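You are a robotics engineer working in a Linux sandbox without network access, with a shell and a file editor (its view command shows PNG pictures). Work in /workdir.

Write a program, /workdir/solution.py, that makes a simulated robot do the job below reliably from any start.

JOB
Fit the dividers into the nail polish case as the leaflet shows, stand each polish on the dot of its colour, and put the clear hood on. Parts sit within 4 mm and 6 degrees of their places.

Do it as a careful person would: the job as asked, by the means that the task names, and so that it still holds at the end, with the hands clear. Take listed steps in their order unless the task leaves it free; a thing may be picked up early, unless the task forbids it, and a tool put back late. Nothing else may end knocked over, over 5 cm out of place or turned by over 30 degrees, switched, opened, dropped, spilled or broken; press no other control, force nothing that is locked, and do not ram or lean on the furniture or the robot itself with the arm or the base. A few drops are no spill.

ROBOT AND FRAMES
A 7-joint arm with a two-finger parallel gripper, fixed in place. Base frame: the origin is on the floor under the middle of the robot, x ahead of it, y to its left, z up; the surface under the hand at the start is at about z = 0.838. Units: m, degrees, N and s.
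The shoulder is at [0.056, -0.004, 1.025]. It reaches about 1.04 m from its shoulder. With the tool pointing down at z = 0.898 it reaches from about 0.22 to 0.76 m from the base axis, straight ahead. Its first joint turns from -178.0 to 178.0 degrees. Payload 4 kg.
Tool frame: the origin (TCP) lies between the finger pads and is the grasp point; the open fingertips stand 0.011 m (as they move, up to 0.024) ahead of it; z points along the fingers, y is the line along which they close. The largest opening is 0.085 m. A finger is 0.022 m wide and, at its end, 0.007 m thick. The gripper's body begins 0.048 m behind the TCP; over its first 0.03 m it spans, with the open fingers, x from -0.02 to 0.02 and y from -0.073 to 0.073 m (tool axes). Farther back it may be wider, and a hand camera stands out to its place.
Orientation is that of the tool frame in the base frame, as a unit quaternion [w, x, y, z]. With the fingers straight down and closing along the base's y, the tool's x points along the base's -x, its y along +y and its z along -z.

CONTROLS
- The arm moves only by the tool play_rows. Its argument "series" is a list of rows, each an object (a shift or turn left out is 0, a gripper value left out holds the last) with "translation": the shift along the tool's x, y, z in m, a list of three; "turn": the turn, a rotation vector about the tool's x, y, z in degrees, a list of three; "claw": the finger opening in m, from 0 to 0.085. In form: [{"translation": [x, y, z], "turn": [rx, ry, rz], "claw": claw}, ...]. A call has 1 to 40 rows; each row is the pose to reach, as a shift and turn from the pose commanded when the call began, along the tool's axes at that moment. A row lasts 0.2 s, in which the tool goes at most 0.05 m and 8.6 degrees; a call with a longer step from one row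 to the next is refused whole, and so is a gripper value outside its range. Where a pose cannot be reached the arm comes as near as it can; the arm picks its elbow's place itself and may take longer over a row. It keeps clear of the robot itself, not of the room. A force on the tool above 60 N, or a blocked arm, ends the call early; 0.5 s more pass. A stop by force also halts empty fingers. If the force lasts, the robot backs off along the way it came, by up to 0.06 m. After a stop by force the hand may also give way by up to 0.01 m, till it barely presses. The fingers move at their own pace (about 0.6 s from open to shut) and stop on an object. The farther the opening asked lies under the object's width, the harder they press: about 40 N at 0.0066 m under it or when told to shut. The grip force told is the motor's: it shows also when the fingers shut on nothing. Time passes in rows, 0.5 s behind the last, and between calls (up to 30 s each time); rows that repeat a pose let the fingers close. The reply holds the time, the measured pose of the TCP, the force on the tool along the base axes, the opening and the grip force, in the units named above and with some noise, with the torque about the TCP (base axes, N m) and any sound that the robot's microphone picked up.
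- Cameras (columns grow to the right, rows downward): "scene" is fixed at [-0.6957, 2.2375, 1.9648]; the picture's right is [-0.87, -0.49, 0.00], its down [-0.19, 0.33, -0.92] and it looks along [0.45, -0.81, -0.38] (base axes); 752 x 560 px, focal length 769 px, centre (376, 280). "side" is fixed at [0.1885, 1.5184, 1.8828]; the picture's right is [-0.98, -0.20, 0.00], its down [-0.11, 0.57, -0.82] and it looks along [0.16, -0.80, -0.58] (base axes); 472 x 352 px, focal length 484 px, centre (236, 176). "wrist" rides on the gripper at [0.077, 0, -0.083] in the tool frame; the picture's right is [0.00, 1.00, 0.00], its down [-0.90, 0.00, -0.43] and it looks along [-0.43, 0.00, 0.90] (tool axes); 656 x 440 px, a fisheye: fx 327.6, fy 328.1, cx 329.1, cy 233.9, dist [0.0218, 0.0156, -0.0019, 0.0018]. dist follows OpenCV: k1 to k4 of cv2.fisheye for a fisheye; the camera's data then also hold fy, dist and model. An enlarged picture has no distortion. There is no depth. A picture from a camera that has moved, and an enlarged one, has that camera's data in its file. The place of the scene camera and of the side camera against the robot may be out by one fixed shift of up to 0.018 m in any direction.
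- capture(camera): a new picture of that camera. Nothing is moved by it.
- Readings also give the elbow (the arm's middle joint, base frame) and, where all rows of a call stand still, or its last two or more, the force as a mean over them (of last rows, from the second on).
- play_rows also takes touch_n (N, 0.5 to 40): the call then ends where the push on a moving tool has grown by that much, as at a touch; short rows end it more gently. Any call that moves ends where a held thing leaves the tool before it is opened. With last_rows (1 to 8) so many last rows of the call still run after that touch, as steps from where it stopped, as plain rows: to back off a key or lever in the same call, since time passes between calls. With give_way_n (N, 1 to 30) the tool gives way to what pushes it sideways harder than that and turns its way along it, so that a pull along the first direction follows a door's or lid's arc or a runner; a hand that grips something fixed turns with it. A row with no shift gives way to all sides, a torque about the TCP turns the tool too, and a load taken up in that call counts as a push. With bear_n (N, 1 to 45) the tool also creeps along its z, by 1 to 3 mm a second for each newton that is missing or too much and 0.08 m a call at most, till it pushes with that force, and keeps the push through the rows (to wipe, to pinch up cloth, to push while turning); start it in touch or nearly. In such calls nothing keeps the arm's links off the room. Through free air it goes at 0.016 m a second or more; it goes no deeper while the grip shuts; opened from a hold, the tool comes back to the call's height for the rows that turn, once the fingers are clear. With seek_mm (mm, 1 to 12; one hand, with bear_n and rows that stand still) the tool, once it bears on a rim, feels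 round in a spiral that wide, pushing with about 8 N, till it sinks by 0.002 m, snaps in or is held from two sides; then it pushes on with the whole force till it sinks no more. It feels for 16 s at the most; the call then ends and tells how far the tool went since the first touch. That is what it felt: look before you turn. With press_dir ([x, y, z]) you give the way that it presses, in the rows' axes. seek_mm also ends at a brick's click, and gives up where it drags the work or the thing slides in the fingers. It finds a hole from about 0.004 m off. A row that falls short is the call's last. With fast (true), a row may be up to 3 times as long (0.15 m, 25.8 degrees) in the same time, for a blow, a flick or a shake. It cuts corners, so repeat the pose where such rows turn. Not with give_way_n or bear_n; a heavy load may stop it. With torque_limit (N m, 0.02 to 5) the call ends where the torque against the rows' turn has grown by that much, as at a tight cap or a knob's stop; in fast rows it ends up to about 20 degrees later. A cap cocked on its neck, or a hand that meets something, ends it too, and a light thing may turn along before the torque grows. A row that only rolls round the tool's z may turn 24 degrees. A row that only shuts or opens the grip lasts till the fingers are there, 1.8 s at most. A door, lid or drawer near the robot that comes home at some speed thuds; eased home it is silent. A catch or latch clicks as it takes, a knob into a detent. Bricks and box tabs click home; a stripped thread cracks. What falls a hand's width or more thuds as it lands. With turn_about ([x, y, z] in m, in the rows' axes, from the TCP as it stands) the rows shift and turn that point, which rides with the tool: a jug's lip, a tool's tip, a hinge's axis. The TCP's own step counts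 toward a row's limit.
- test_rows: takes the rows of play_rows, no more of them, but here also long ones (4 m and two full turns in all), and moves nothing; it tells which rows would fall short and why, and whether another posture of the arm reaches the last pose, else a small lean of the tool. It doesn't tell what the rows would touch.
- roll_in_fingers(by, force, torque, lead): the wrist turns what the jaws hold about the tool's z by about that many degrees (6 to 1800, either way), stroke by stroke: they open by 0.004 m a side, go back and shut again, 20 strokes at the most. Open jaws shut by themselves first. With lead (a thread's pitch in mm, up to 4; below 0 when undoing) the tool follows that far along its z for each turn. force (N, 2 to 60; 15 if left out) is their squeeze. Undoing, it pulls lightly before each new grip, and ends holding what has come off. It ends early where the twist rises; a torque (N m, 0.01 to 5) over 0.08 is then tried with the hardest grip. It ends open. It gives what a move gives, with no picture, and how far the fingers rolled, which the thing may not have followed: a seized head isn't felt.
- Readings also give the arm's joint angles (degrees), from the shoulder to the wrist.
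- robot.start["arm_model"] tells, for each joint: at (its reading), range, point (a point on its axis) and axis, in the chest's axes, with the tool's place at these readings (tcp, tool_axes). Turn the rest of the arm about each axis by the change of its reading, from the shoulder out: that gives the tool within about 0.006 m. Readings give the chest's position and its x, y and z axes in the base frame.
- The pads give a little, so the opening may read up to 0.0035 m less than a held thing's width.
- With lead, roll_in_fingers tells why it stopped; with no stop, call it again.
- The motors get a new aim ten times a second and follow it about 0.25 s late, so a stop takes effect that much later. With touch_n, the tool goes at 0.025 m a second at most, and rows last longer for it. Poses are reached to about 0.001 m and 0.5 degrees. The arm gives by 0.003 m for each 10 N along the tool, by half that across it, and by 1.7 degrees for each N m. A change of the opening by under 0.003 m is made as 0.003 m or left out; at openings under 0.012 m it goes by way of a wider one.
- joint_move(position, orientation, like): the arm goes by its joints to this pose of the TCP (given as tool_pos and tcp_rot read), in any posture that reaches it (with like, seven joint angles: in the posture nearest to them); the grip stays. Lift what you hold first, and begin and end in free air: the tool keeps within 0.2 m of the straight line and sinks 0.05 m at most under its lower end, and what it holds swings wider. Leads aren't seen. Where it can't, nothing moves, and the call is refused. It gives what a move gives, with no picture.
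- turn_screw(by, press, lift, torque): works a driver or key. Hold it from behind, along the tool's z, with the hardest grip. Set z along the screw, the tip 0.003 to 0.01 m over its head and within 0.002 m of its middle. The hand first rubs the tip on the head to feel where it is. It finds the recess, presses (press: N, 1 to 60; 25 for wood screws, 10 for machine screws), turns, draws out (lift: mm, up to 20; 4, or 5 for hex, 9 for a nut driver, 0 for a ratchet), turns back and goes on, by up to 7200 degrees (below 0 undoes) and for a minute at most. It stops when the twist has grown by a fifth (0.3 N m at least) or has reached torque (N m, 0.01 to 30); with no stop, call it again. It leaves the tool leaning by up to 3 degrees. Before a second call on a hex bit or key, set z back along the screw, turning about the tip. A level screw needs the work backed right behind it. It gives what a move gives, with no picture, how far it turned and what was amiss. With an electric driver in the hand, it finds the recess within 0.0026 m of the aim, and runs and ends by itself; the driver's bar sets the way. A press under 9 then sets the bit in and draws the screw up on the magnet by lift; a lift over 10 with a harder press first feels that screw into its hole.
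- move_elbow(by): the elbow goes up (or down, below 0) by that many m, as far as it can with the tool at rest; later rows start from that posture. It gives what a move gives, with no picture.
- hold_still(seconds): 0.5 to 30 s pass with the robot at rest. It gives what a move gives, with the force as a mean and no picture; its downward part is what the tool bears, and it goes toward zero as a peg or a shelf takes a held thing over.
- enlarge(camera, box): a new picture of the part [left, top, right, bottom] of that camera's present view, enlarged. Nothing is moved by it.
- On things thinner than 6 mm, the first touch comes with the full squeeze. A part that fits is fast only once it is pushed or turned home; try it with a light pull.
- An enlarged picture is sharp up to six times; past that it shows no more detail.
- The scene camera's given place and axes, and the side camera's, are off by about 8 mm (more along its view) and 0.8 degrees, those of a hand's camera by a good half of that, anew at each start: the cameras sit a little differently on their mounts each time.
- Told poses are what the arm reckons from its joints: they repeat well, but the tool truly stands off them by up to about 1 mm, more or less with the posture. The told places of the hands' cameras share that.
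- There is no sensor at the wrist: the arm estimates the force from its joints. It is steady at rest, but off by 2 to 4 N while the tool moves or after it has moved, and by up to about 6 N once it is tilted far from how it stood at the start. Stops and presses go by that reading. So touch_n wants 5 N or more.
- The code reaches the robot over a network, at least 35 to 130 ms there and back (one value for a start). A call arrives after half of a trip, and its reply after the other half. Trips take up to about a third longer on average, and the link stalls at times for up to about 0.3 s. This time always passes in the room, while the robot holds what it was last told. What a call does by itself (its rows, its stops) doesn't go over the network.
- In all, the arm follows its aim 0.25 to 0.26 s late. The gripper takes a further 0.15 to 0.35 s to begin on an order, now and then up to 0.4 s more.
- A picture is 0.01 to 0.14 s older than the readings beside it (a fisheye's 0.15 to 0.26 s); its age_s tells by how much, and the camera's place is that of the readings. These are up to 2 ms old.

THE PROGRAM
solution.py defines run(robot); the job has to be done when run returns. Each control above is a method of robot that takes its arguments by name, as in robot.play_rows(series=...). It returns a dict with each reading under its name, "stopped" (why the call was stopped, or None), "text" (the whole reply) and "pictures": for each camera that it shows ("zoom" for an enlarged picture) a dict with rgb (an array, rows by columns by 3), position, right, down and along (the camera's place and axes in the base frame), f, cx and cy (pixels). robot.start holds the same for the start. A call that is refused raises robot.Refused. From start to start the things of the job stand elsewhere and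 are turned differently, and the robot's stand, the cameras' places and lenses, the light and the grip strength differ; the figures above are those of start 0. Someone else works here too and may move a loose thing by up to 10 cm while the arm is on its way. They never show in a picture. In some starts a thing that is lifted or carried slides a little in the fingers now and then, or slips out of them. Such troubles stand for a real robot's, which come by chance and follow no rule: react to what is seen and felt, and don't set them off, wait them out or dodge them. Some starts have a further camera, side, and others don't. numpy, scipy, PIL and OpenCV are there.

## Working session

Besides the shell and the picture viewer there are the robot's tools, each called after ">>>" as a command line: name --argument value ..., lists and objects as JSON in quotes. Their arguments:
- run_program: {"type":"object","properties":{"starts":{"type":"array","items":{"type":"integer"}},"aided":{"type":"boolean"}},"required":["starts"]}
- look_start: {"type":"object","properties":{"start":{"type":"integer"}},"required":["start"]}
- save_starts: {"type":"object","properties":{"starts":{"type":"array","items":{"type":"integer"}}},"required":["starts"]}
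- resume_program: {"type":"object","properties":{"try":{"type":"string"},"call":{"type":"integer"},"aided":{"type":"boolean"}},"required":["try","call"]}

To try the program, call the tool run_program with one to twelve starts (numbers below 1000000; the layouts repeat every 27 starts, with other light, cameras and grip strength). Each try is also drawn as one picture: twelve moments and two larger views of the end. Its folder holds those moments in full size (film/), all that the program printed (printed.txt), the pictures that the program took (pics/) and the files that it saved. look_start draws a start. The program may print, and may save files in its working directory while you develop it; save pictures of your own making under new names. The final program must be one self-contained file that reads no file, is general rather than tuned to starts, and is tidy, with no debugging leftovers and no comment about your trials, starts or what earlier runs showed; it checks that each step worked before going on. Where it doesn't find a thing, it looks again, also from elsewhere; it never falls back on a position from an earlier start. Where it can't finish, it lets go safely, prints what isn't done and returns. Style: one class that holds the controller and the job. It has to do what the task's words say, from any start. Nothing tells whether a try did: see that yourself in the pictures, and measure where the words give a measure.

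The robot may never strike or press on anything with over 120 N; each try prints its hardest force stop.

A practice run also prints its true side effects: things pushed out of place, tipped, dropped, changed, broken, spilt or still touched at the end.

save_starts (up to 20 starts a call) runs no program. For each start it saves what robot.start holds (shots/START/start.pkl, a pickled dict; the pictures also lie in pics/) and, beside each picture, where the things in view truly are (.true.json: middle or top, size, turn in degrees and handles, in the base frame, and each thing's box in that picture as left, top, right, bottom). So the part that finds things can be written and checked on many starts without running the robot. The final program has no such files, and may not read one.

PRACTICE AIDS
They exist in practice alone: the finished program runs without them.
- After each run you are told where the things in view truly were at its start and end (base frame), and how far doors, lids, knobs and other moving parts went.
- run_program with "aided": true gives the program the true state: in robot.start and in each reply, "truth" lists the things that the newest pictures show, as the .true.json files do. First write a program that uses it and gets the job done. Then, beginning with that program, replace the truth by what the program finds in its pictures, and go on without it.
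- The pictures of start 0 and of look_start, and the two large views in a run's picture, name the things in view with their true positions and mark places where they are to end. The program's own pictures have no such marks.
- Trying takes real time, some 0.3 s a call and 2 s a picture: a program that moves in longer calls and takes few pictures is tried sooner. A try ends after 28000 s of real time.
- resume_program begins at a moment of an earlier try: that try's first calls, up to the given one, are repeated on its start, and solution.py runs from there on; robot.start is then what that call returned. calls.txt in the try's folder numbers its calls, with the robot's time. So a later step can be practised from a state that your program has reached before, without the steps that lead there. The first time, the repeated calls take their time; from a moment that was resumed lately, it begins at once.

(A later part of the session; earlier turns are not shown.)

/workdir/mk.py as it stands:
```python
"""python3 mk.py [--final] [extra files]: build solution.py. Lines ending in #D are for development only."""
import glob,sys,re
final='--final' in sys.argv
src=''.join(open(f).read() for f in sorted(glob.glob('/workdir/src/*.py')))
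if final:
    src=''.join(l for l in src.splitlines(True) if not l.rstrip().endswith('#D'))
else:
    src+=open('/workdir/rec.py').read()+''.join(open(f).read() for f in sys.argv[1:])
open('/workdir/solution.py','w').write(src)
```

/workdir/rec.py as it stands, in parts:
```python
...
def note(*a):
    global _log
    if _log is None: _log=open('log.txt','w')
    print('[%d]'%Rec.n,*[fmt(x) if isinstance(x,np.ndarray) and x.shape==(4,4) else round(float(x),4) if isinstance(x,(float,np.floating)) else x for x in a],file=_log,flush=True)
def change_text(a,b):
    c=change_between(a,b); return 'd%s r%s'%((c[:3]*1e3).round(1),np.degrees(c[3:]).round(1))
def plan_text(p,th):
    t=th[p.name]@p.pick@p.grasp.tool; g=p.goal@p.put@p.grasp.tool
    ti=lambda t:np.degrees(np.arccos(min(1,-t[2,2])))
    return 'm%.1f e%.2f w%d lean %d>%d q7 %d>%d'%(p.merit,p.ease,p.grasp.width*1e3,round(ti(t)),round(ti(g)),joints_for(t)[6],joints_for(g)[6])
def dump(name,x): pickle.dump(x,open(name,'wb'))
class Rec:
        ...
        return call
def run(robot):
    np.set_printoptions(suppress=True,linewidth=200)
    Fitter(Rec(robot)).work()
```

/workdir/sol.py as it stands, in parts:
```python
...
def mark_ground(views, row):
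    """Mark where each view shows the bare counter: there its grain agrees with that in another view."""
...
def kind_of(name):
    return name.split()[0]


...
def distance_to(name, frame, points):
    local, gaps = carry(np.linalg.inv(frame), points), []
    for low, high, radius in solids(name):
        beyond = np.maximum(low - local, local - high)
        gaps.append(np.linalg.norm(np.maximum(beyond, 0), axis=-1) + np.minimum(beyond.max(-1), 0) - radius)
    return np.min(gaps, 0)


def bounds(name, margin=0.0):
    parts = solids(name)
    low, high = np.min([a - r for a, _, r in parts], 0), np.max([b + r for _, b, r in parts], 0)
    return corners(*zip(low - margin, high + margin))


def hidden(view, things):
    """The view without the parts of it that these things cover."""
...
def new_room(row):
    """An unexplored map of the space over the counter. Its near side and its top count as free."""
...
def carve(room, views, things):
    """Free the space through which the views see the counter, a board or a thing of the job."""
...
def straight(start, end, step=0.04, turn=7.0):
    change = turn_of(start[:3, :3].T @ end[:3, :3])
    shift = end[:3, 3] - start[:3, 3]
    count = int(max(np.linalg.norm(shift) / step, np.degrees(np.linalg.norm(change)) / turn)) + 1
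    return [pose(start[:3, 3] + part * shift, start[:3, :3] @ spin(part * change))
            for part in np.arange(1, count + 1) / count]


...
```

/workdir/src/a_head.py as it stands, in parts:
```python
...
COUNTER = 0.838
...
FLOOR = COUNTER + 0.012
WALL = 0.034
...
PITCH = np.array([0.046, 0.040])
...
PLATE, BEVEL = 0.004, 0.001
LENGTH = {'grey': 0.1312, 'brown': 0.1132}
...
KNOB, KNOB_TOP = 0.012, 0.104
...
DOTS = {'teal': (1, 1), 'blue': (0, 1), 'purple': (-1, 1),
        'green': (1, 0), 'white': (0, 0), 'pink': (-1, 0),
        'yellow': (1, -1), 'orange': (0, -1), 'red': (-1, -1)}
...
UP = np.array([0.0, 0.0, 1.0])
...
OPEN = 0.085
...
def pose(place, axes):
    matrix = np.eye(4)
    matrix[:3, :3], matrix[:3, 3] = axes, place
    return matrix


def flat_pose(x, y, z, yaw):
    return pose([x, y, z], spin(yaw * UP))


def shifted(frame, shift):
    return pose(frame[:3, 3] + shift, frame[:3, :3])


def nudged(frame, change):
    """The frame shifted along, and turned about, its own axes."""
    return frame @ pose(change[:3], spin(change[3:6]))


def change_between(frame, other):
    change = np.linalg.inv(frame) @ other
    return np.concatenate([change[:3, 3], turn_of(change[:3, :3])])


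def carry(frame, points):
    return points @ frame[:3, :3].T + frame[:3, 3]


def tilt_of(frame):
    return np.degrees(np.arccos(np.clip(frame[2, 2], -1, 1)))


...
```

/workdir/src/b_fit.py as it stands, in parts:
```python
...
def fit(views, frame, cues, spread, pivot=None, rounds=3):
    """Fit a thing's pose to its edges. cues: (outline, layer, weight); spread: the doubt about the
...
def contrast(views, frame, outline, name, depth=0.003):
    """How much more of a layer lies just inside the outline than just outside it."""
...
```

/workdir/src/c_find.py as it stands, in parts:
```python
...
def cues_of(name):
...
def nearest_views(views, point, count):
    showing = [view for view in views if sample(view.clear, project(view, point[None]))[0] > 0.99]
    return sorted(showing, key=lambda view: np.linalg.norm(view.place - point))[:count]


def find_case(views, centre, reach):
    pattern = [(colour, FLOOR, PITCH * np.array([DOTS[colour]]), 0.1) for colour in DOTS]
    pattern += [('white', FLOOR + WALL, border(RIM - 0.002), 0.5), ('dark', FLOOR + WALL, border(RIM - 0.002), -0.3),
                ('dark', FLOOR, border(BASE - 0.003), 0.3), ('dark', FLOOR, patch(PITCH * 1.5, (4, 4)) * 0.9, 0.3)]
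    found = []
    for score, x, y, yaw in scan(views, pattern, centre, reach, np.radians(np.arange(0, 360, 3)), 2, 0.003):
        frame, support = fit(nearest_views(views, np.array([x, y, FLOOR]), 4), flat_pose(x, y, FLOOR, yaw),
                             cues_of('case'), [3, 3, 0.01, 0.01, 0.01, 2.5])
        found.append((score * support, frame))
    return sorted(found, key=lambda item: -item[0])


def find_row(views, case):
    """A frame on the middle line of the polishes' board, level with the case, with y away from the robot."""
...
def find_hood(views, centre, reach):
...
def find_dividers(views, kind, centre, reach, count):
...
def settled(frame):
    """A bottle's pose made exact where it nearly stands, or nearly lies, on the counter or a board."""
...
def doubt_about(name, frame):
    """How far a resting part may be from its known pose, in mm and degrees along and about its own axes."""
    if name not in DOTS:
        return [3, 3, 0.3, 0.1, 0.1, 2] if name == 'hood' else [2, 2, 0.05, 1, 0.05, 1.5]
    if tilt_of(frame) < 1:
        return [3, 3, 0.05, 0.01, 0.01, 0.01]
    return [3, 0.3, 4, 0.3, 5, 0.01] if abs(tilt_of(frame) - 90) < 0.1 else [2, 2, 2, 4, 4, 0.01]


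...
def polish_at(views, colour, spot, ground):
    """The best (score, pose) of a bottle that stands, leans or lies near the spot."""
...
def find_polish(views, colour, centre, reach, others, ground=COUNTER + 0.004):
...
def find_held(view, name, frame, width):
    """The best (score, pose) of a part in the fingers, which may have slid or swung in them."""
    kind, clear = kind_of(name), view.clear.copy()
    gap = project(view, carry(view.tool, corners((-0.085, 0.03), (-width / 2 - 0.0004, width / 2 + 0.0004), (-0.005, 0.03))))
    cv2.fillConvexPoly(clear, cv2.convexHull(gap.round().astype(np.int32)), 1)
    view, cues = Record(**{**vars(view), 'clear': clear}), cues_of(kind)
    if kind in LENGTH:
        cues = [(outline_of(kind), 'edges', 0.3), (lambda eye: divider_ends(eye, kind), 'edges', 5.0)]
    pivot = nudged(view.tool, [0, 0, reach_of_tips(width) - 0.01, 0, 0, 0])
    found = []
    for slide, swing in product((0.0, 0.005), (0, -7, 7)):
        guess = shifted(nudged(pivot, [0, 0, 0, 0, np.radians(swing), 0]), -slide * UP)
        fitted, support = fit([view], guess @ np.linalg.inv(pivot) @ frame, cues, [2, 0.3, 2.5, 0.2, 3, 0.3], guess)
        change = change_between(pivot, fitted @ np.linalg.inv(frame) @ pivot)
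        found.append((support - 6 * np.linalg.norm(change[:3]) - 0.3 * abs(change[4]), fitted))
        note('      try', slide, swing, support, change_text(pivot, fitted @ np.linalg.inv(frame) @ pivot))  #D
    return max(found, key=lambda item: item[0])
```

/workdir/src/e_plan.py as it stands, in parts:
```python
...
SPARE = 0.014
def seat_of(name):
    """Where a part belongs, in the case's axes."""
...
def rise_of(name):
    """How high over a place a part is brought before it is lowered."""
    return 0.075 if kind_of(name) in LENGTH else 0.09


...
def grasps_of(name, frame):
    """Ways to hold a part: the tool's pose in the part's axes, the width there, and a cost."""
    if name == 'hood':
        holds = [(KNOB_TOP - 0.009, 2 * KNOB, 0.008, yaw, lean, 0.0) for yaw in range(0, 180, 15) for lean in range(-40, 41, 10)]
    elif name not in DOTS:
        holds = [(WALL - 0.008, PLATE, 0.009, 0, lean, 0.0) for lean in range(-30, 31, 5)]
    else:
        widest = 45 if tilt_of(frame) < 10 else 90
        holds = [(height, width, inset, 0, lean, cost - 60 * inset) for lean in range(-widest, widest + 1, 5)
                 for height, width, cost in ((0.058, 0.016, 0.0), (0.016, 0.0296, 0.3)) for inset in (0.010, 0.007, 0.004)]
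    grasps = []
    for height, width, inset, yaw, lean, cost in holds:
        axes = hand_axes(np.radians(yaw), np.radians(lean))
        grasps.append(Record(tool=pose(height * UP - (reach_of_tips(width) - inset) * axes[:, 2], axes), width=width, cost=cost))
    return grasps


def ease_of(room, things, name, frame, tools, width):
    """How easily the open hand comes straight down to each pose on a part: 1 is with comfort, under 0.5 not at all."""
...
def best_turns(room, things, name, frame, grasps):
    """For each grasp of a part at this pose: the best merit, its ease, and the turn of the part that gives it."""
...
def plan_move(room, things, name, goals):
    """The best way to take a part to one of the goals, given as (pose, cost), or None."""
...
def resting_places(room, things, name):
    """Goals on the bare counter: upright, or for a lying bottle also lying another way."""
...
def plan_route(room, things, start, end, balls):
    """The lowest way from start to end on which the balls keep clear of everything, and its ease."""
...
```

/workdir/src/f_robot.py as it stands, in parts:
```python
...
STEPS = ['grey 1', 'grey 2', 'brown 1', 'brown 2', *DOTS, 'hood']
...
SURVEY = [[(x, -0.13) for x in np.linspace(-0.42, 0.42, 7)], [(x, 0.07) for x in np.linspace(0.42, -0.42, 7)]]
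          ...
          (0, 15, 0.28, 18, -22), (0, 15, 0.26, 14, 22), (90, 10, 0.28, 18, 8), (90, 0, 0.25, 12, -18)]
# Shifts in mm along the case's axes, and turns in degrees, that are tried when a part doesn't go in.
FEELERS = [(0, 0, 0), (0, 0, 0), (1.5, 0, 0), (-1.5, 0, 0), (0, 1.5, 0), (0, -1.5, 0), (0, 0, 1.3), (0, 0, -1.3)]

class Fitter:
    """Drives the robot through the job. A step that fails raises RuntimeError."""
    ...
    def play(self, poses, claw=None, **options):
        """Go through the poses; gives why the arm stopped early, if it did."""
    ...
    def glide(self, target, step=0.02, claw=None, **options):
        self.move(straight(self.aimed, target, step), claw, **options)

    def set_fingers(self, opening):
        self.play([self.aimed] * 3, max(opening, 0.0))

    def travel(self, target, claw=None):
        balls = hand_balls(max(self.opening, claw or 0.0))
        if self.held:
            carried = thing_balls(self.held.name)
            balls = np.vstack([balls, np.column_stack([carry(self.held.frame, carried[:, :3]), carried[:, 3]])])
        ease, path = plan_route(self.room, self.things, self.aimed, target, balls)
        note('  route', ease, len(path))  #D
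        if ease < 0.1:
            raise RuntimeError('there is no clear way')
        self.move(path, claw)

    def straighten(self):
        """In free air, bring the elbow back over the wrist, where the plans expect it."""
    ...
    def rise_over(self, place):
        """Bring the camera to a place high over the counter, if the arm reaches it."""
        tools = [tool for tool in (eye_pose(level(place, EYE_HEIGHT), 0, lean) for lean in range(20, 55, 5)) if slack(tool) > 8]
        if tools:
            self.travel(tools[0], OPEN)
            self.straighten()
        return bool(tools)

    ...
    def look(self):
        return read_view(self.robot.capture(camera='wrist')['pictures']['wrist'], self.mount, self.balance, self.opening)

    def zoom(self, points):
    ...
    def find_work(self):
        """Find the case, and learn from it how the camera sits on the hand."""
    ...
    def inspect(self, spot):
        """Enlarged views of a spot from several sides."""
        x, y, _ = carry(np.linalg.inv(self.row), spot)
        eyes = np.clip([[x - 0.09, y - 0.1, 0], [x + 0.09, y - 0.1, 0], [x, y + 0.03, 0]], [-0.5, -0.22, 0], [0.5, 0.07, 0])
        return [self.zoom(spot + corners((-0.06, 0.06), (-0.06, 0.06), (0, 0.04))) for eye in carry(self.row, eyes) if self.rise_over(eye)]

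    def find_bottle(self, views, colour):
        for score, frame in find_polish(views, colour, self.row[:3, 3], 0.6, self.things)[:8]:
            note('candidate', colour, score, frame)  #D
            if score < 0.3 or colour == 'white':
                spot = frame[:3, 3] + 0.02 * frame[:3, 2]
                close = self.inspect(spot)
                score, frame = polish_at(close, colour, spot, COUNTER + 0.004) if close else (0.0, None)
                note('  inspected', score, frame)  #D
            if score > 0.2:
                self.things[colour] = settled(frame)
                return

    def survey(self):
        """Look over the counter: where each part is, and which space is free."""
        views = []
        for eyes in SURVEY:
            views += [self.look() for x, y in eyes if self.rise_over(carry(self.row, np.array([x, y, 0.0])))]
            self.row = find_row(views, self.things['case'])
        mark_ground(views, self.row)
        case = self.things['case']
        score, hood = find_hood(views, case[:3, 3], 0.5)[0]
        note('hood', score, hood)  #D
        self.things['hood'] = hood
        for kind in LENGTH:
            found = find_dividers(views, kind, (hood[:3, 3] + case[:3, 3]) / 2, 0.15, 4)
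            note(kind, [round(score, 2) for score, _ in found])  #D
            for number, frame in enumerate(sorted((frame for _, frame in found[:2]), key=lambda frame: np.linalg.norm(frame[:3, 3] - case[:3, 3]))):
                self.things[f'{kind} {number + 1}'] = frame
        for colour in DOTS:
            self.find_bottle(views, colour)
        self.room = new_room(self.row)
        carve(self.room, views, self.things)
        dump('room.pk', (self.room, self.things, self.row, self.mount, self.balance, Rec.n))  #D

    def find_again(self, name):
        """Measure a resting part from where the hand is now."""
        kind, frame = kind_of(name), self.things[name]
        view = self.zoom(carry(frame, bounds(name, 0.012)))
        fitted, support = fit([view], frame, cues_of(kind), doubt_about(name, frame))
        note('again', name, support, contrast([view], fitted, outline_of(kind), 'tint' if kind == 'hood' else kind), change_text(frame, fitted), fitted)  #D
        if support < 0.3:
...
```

View /workdir/v/m.png

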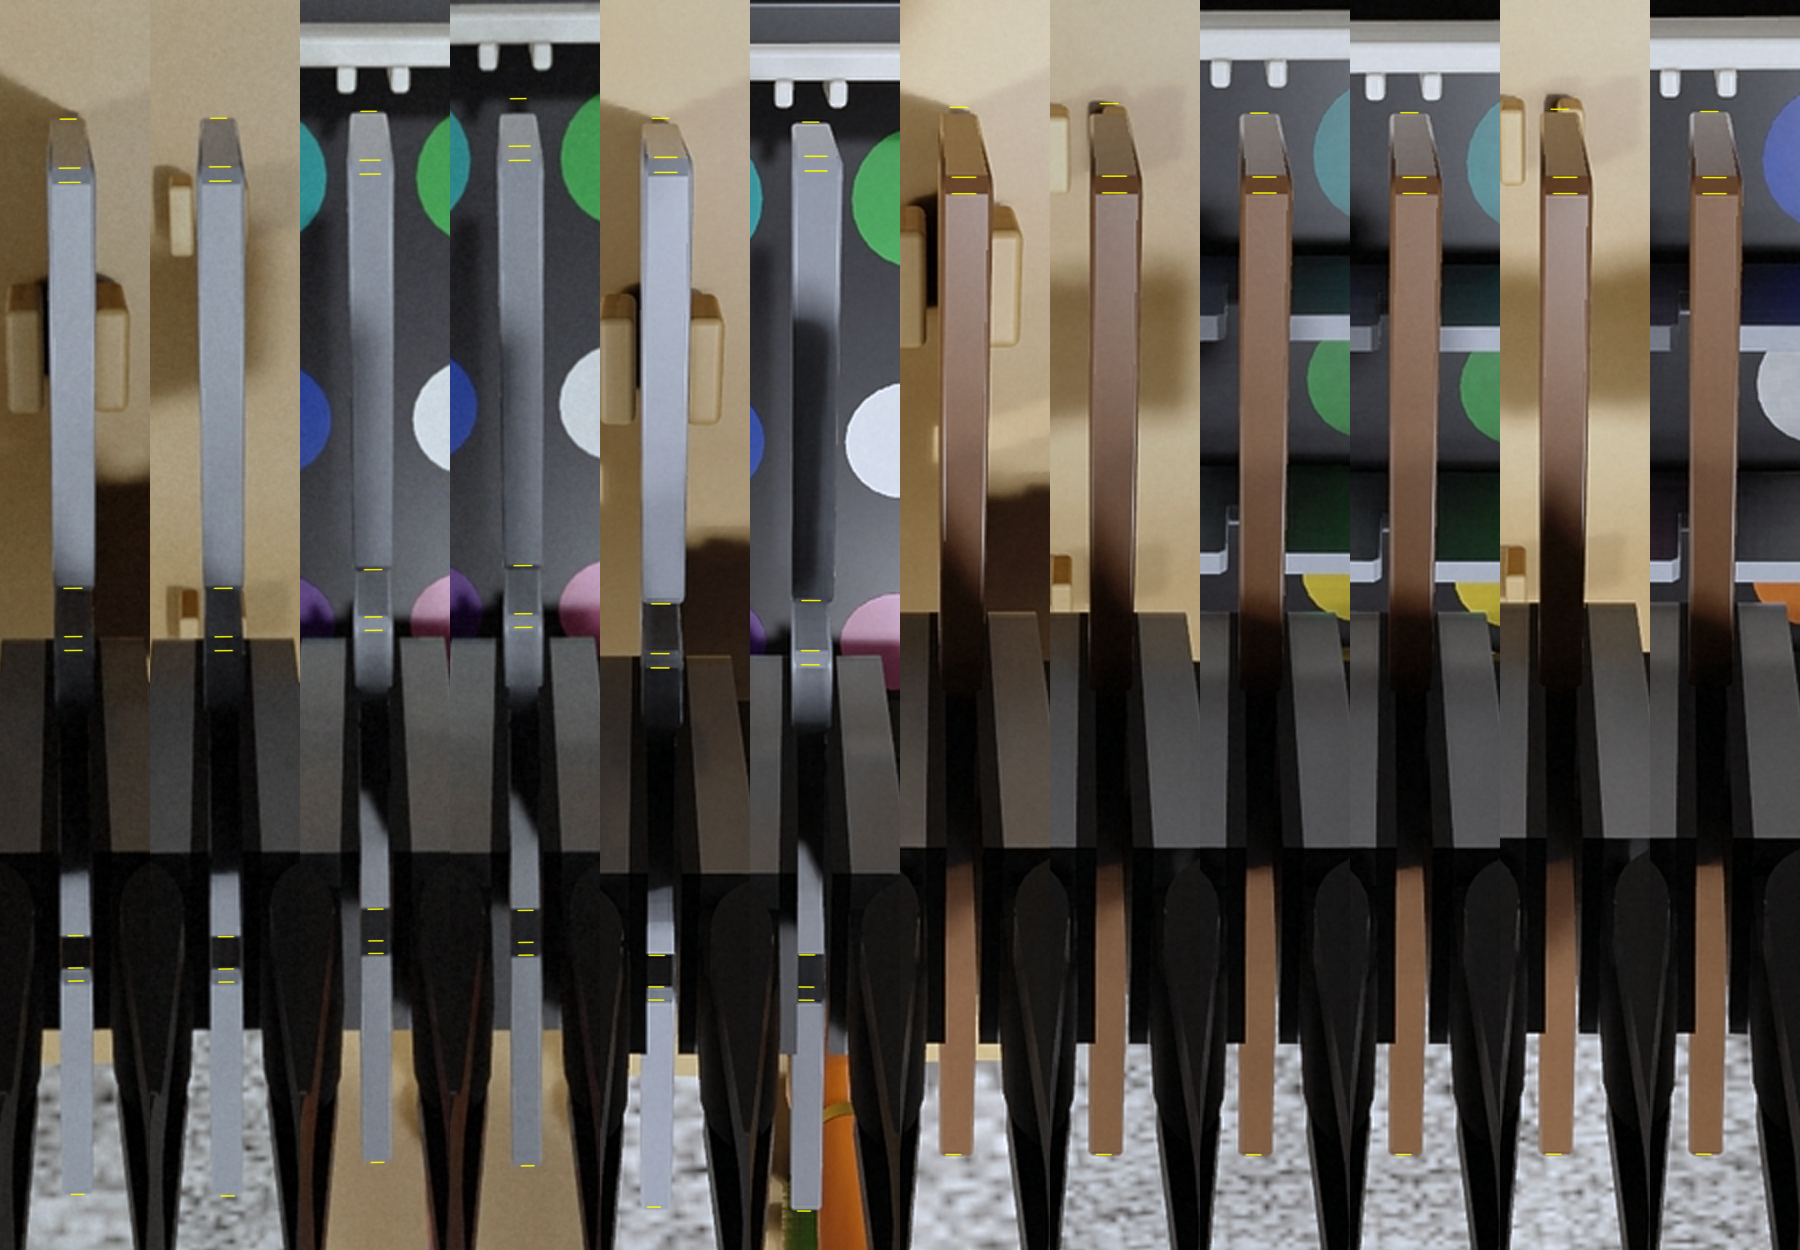

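```bash
cd /workdir && python3 - <<'EOF'
import re
s=open('src/f_robot.py').read()
a=s.index("    def find_bottle(self")
s=s[:a]+'''    def find_bottle(self, views, colour):
        for score, frame in find_polish(views, colour, self.row[:3, 3], 0.6, self.things)[:8]:
            note('candidate', colour, score, frame)  #D
            if score < 0.3 or colour == 'white':
                spot = frame[:3, 3] + 0.02 * frame[:3, 2]
                close = self.inspect(spot)
                score, frame = polish_at(close, colour, spot, COUNTER + 0.004) if close else (0.0, None)
                note('  inspected', score, frame)  #D
            if score > 0.2:
                self.things[colour] = settled(frame)
                return

    def find_spare_dividers(self, views, kind):
        missing = [name for name in (f'{kind} 1', f'{kind} 2') if name not in self.things]
        if missing:
            centre = carry(self.row, np.array([0.22, 0.0, 0.0]))
            found = [(score, frame) for score, frame in find_dividers(views, kind, centre, 0.25, 8)
                     if all(distance_to(name, place, frame[:3, 3] + 0.02 * UP) > 0.01 for name, place in self.things.items())]
            note(kind, [round(float(score), 2) for score, _ in found])  #D
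            frames = [frame for score, frame in found[:len(missing)] if score > 0.3]
            self.things.update(zip(missing, sorted(frames, key=lambda frame: np.linalg.norm(frame[:3, 3] - self.row[:3, 3]))))

    def survey(self):
        """Look over the counter: where each part is, and which space is free."""
        views = []
        for eyes in SURVEY:
            views += [self.look() for x, y in eyes if self.rise_over(carry(self.row, np.array([x, y, 0.0])))]
            if self.room is None:
                self.row = find_row(views, self.things['case'])
        mark_ground(views, self.row)
        if self.room is not None:
            self.search_case()
        for name in [name for name in self.things if name != 'case']:
            near = nearest_views(views, self.things[name][:3, 3], 4)
            if self.measure(near, name) is None:
                del self.things[name]
                self.seated.pop(name, None)
        if 'hood' not in self.things:
            score, hood = find_hood(views, self.row[:3, 3], 0.55)[0]
            note('hood', score, hood)  #D
            if score > 0.4:
                self.things['hood'] = hood
        for kind in LENGTH:
            self.find_spare_dividers(views, kind)
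        for colour in DOTS:
            if colour not in self.things:
                self.find_bottle(views, colour)
        self.room = self.room or new_room(self.row)
        carve(self.room, views, self.things)
        dump('room.pk', (self.room, self.things, self.row, self.mount, self.balance, Rec.n))  #D

    def measure(self, views, name):
        """The pose of a resting part, if the views show it about where it should be."""
        kind, frame = kind_of(name), self.things[name]
        fitted, support = fit(views, frame, cues_of(kind), doubt_about(name, frame))
        colour = contrast(views, fitted, polish_outline, name) if name in DOTS else 1.0
        note('again', name, support, colour, change_text(frame, fitted), fitted)  #D
        return fitted if support > (0.35 if name in DOTS else 0.55) and colour > 0.15 else None

    def find_again(self, name):
        """Measure a resting part from where the hand is now."""
        fitted = self.measure([self.zoom(carry(self.things[name], bounds(name, 0.012)))], name)
        if fitted is None:
            raise RuntimeError(f'the {name} part is not where it should be')
        self.things[name] = fitted
        return fitted

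    def set_case(self, frame):
        self.things['case'] = frame
        self.things.update({name: frame @ seat for name, seat in self.seated.items()})

    def uncovered(self, view):
        return hidden(view, {self.held.name: self.tool @ self.held.frame}) if self.held and self.held.name != 'hood' else view

    def find_case_again(self):
        """Measure the case from where the hand is now; tells whether it is still about where it was."""
        frame = self.things['case']
        view = hidden(self.uncovered(self.zoom(carry(frame, bounds('case')))),
                      {name: self.things[name] for name in self.seated if name != 'hood'})
        fitted, support = fit([view], frame, cues_of('case'), [1.5, 1.5, 0.01, 0.01, 0.01, 1])
        note('case again', support, change_text(frame, fitted), fitted)  #D
        if support > 0.4 and tilt_of(self.tool) > 145:
            self.set_case(fitted)
        return support > 0.4

    def search_case(self):
        """Find the case anew from high above."""
        place = self.things['case'][:3, 3]
        for side in (0.0, 0.1, -0.1):
            if self.rise_over(place - 0.1 * self.row[:3, 1] + side * self.row[:3, 0]):
                score, frame = find_case([self.uncovered(self.look())], place, 0.16, self.seated)[0]
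                note('search case', score, frame)  #D
                if score > 0.2:
                    self.set_case(frame)
                    if self.find_case_again():
                        return
        raise RuntimeError('the case is not in sight')

    def find_in_hand(self):
        held = self.held
        frame = self.tool @ held.frame
        score, fitted = find_held(self.zoom(carry(frame, bounds(held.name, 0.012))), held.name, frame, held.width)
        note('in hand', held.name, score, change_text(self.tool, fitted @ np.linalg.inv(frame) @ self.tool), fitted)  #D
        if score < 0.25:
            raise RuntimeError(f'the {held.name} part is not in the fingers as it should be')
        held.frame = np.linalg.inv(self.tool) @ fitted

    # -------------------------------------------------------------- handling

    def pick(self, plan):
        """Take a part and lift it; tells whether the plan still held when the part was seen from close by."""
        name, width, hold = plan.name, plan.grasp.width, plan.pick @ plan.grasp.tool
        rise = rise_of(name) * UP
        self.travel(shifted(self.things[name] @ hold, rise), width + 0.04)
        frame = self.find_again(name)
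        target = frame @ hold
        if ease_of(self.room, self.things, name, frame, target[None], width)[0] < 0.45:
            return False
        self.glide(shifted(target, 0.8 * rise), 0.01, width + SPARE)
        self.glide(target, 0.005, touch_n=8)
        self.set_fingers(width - 0.008)
        if not max(width - 0.005, 0.002) < self.opening < width + 0.003:
            self.set_fingers(width + SPARE)
            raise RuntimeError(f'the fingers missed the {name} part')
        slip = change_between(self.tool, target) * [1, 0, 1, 0, 1, 0]
        self.held = Record(name=name, width=width, frame=nudged(np.eye(4), slip) @ np.linalg.inv(plan.grasp.tool))
        del self.things[name]
        self.seated.pop(name, None)
        self.glide(shifted(self.aimed, 0.02 * UP), 0.005)
        self.glide(shifted(target, rise), 0.015)
        return True

    def holding_over(self, goal, height):
        return shifted(goal, height * UP) @ np.linalg.inv(self.held.frame)

    def best_turn(self, goal):
        """The goal, turned so that the hand has the most room there with the part as it is held; or None."""
        grasp = Record(tool=np.linalg.inv(self.held.frame), width=self.held.width)
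        options = best_turns(self.room, self.things, self.held.name, goal, [grasp])
        return options[0].turn if options else None

    def lower(self, goal):
        """Lower the held part toward the goal till it touches; gives how high over it it stopped."""
        stop = self.play(straight(self.aimed, self.holding_over(goal, -0.005), 0.002), touch_n=7)
        height = (self.tool @ self.held.frame)[2, 3] - goal[2, 3]
        note('lowered', height, stop)  #D
        return height

    def let_go(self, frame):
        name, width = self.held.name, self.held.width
        self.things[name], self.held = frame, None
        self.set_fingers(width + SPARE)
        self.glide(shifted(self.aimed, 0.03 * UP), 0.01)
        self.glide(shifted(self.aimed, (rise_of(name) - 0.03) * UP), 0.02, width + (SPARE if name in DOTS else 0.04))

    def put_aside(self, goals):
        """Set the held part down on the counter, at the first of the goals where the hand has room."""
        name = self.held.name
        for goal in goals:
            turn = self.best_turn(goal)
            if turn is None:
                continue
            self.travel(self.holding_over(goal @ turn, rise_of(name)))
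            self.find_in_hand()
            self.glide(self.holding_over(goal @ turn, 0.8 * rise_of(name)), 0.01)
            self.glide(self.holding_over(goal @ turn, 0.015), 0.005, touch_n=8)
            if self.lower(goal @ turn) < 0.008:
                self.let_go(goal)
                return self.find_again(name)
            self.glide(self.holding_over(goal @ turn, rise_of(name)), 0.01)
        raise RuntimeError(f'there is no place for the {name} part')

    def line_up(self):
        """Bring the held part over its seat, by fresh pictures of the case and of the part; gives the seat's pose."""
        name = self.held.name
        for _ in range(4):
            turn = self.best_turn(self.things['case'] @ seat_of(name))
            if turn is None:
                break
            self.travel(self.holding_over(self.things['case'] @ seat_of(name) @ turn, rise_of(name)))
            self.find_in_hand()
            if not self.find_case_again():
                self.search_case()
                continue
            goal = self.things['case'] @ seat_of(name) @ turn
            miss = change_between(self.aimed, self.holding_over(goal, rise_of(name)))
            if np.linalg.norm(miss[:3]) < 0.004 and np.linalg.norm(miss[3:]) < np.radians(3):
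                return goal
        raise RuntimeError(f'the {name} part cannot be brought over its place')

    def put_in(self):
        name = self.held.name
        for x, y, turn in FEELERS:
            goal = nudged(self.line_up(), [x / 1000, y / 1000, 0, 0, 0, np.radians(turn)])
            self.glide(self.holding_over(goal, 0.93 * rise_of(name)), 0.01)
            self.play(straight(self.aimed, self.holding_over(goal, WALL + 0.006), 0.005), touch_n=8)
            if self.lower(goal) < 0.012:
                break
            self.glide(self.holding_over(goal, rise_of(name)), 0.01)
        else:
            raise RuntimeError(f'the {name} part does not go in')
        self.let_go(self.things['case'] @ seat_of(name))
        self.seated[name] = seat_of(name)
        self.find_case_again()
        self.check_seat(name)

    def check_seat(self, name):
        miss = change_between(self.things['case'] @ seat_of(name), self.find_again(name))
        note('SEAT', name, (miss[:3] * 1e3).round(1), np.degrees(miss[3:]).round(1))  #D
        if np.linalg.norm(miss[:3]) > 0.0034:
            del self.seated[name]

    def next_move(self, name):
        """The plan that seats a part, or that first moves it or another one to a better place."""
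        seat = [(self.things['case'] @ seat_of(name), 0.0)]
        plan = plan_move(self.room, self.things, name, seat)
        if name in DOTS and (plan is None or plan.ease < 1):
            plan = plan_move(self.room, self.things, name, seat + resting_places(self.room, self.things, name))
        if plan is None and kind_of(name) in LENGTH and 'hood' in self.things:
            plan = plan_move(self.room, self.things, 'hood', resting_places(self.room, self.things, 'hood'))
        if plan is None:
            raise RuntimeError(f'the hand has no room to take the {name} part')
        plan.seats = plan.goal is seat[0][0]
        note('PLAN', plan.name, 'seat' if plan.seats else plan.goal, plan_text(plan, self.things))  #D
        return plan

    def do_step(self, name):
        for _ in range(6):
            if name in self.seated:
                return
            if name not in self.things:
                raise RuntimeError(f'the {name} part is not in sight')
            plan = self.next_move(name)
            if self.pick(plan):
                self.put_in() if plan.seats else self.put_aside([plan.goal])
        raise RuntimeError(f'the {name} part could not be fitted')

    def back_off(self):
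        """After trouble: go up, and set down what the fingers still hold."""
        self.play(straight(self.aimed, shifted(self.aimed, np.clip(1.02 - self.aimed[2, 3], 0.0, 0.09) * UP), 0.01))
        if self.held and self.opening < self.held.width - 0.0035:
            self.held = None
        if self.held:
            name = self.held.name
            self.put_aside([goal for goal, _ in resting_places(self.room, {**self.things, name: self.tool @ self.held.frame}, name)])

    def work(self):
        for attempt in range(4):
            try:
                if attempt:
                    self.back_off()
                if self.row is None:
                    self.find_work()
                self.survey()
                for name in STEPS:
                    self.do_step(name)
                break
            except (RuntimeError, self.robot.Refused) as trouble:
                print(f'Trouble: {trouble}')
                note('TROUBLE', trouble)  #D
                self.look()  #D
        print('Not done:', ', '.join(name for name in STEPS if name not in self.seated) or 'nothing')


def run(robot):
    Fitter(robot).work()
'''
s=s.replace("self.travel(tools[0], OPEN)\n            self.straighten()","self.travel(tools[0], None if self.held else OPEN)\n            self.straighten()")
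s=s.replace("""FEELERS = [(0, 0, 0), (0, 0, 0), (1.5, 0, 0), (-1.5, 0, 0), (0, 1.5, 0), (0, -1.5, 0), (0, 0, 1.3), (0, 0, -1.3)]""",
"""FEELERS = [(0, 0, 0), (-1.2, 0, 0), (1.2, 0, 0), (0, 1.4, 0), (0, -1.4, 0), (0, 0, 1.2), (0, 0, -1.2), (-2.4, 0, 0), (2.4, 0, 0)]""")
s=s.replace("along the case's axes, and turns","along a part's axes, and turns")
s=s.replace("""        ease, path = plan_route(self.room, self.things, self.aimed, target, balls)
""","""        if np.linalg.norm(change_between(self.aimed, target) * [1, 1, 1, 0.15, 0.15, 0.15]) < 0.015:
            return self.glide(target, 0.01, claw)
        ease, path = plan_route(self.room, self.things, self.aimed, target, balls)
""")
open('src/f_robot.py','w').write(s)

s=open('src/c_find.py').read()
s=s.replace('''def find_case(views, centre, reach):
    pattern = [(colour, FLOOR, PITCH * np.array([DOTS[colour]]), 0.1) for colour in DOTS]''','''def find_case(views, centre, reach, seated=()):
    pattern = [(colour, FLOOR + 0.034 * (colour in seated), PITCH * np.array([DOTS[colour]]), 0.1) for colour in DOTS]''')
s=s.replace('''        frame, support = fit(nearest_views(views, np.array([x, y, FLOOR]), 4), flat_pose(x, y, FLOOR, yaw),
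                             cues_of('case'), [3, 3, 0.01, 0.01, 0.01, 2.5])''','''        guess = flat_pose(x, y, FLOOR, yaw)
        inside = {name: guess @ seat_of(name) for name in seated if name != 'hood'}
        frame, support = fit([hidden(view, inside) for view in nearest_views(views, guess[:3, 3], 4)], guess,
                             cues_of('case'), [3, 3, 0.01, 0.01, 0.01, 2.5])''')
s=s.replace("[2, 2, 0.05, 1, 0.05, 1.5]","[0.7, 2, 0.05, 1, 0.05, 1.5]")
s=s.replace("        note('      try', slide, swing, support, change_text(pivot, fitted @ np.linalg.inv(frame) @ pivot))  #D\n","")
s=s.replace("support - 6 * np.linalg.norm(change[:3]) - 0.3 * abs(change[4])","support - 3 * np.linalg.norm(change[:3]) - 0.3 * abs(change[4])")
open('src/c_find.py','w').write(s)

s=open('src/e_plan.py').read()
s=s.replace("holds = [(KNOB_TOP - 0.009, 2 * KNOB, 0.008, yaw","holds = [(KNOB_TOP - 0.009, 2 * KNOB, 0.010, yaw")
s=s.replace("holds = [(WALL - 0.008, PLATE, 0.009, 0, lean, 0.0) for lean in range(-30, 31, 5)]","holds = [(WALL - 0.008, PLATE, inset, 0, lean, -60 * inset) for lean in range(-30, 31, 5) for inset in (0.014, 0.009)]")
open('src/e_plan.py','w').write(s)
s=open('rec.py').read()
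s=s.replace("def run(robot):","def run(robot):  # dev")
open('rec.py','w').write(s)
EOF
python3 mk.py && python3 -c "import solution"; python3 - <<'EOF'
import json,glob
print(open(sorted(glob.glob('/workdir/shots/0/pics/*wrist*.true.json')+glob.glob('/workdir/shots/0/*wrist*.true.json'))[0]).read()[:900])
EOF
```

```text
{"time_s": 0.0, "things": [{"name": "nail polish case", "centre": [0.583, -0.1, 0.861], "size": [0.156, 0.138, 0.046], "yaw": -91.0, "tilt": 0, "foot_top_z": [0.838, 0.884], "box": [369, 302, 467, 385]}, {"name": "long grey divider", "centre": [0.551, -0.233, 0.863], "size": [0.133, 0.004, 0.034], "yaw": -6.0, "tilt": 0, "foot_top_z": [0.846, 0.88], "box": [333, 293, 348, 371]}, {"name": "short brown divider", "centre": [0.543, -0.309, 0.863], "size": [0.115, 0.004, 0.034], "yaw": -6.0, "tilt": 0, "foot_top_z": [0.846, 0.88], "box": [283, 293, 294, 363]}, {"name": "long grey divider", "centre": [0.547, -0.271, 0.863], "size": [0.133, 0.004, 0.034], "yaw": -6.0, "tilt": 0, "foot_top_z": [0.846, 0.88], "box": [309, 290, 321, 370]}, {"name": "short brown divider", "centre": [0.539, -0.346, 0.863], "size": [0.115, 0.004, 0.034], "yaw": -6.0, "tilt": 0, "foot_top_z": [0.846, 0.88], "box": [25
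```

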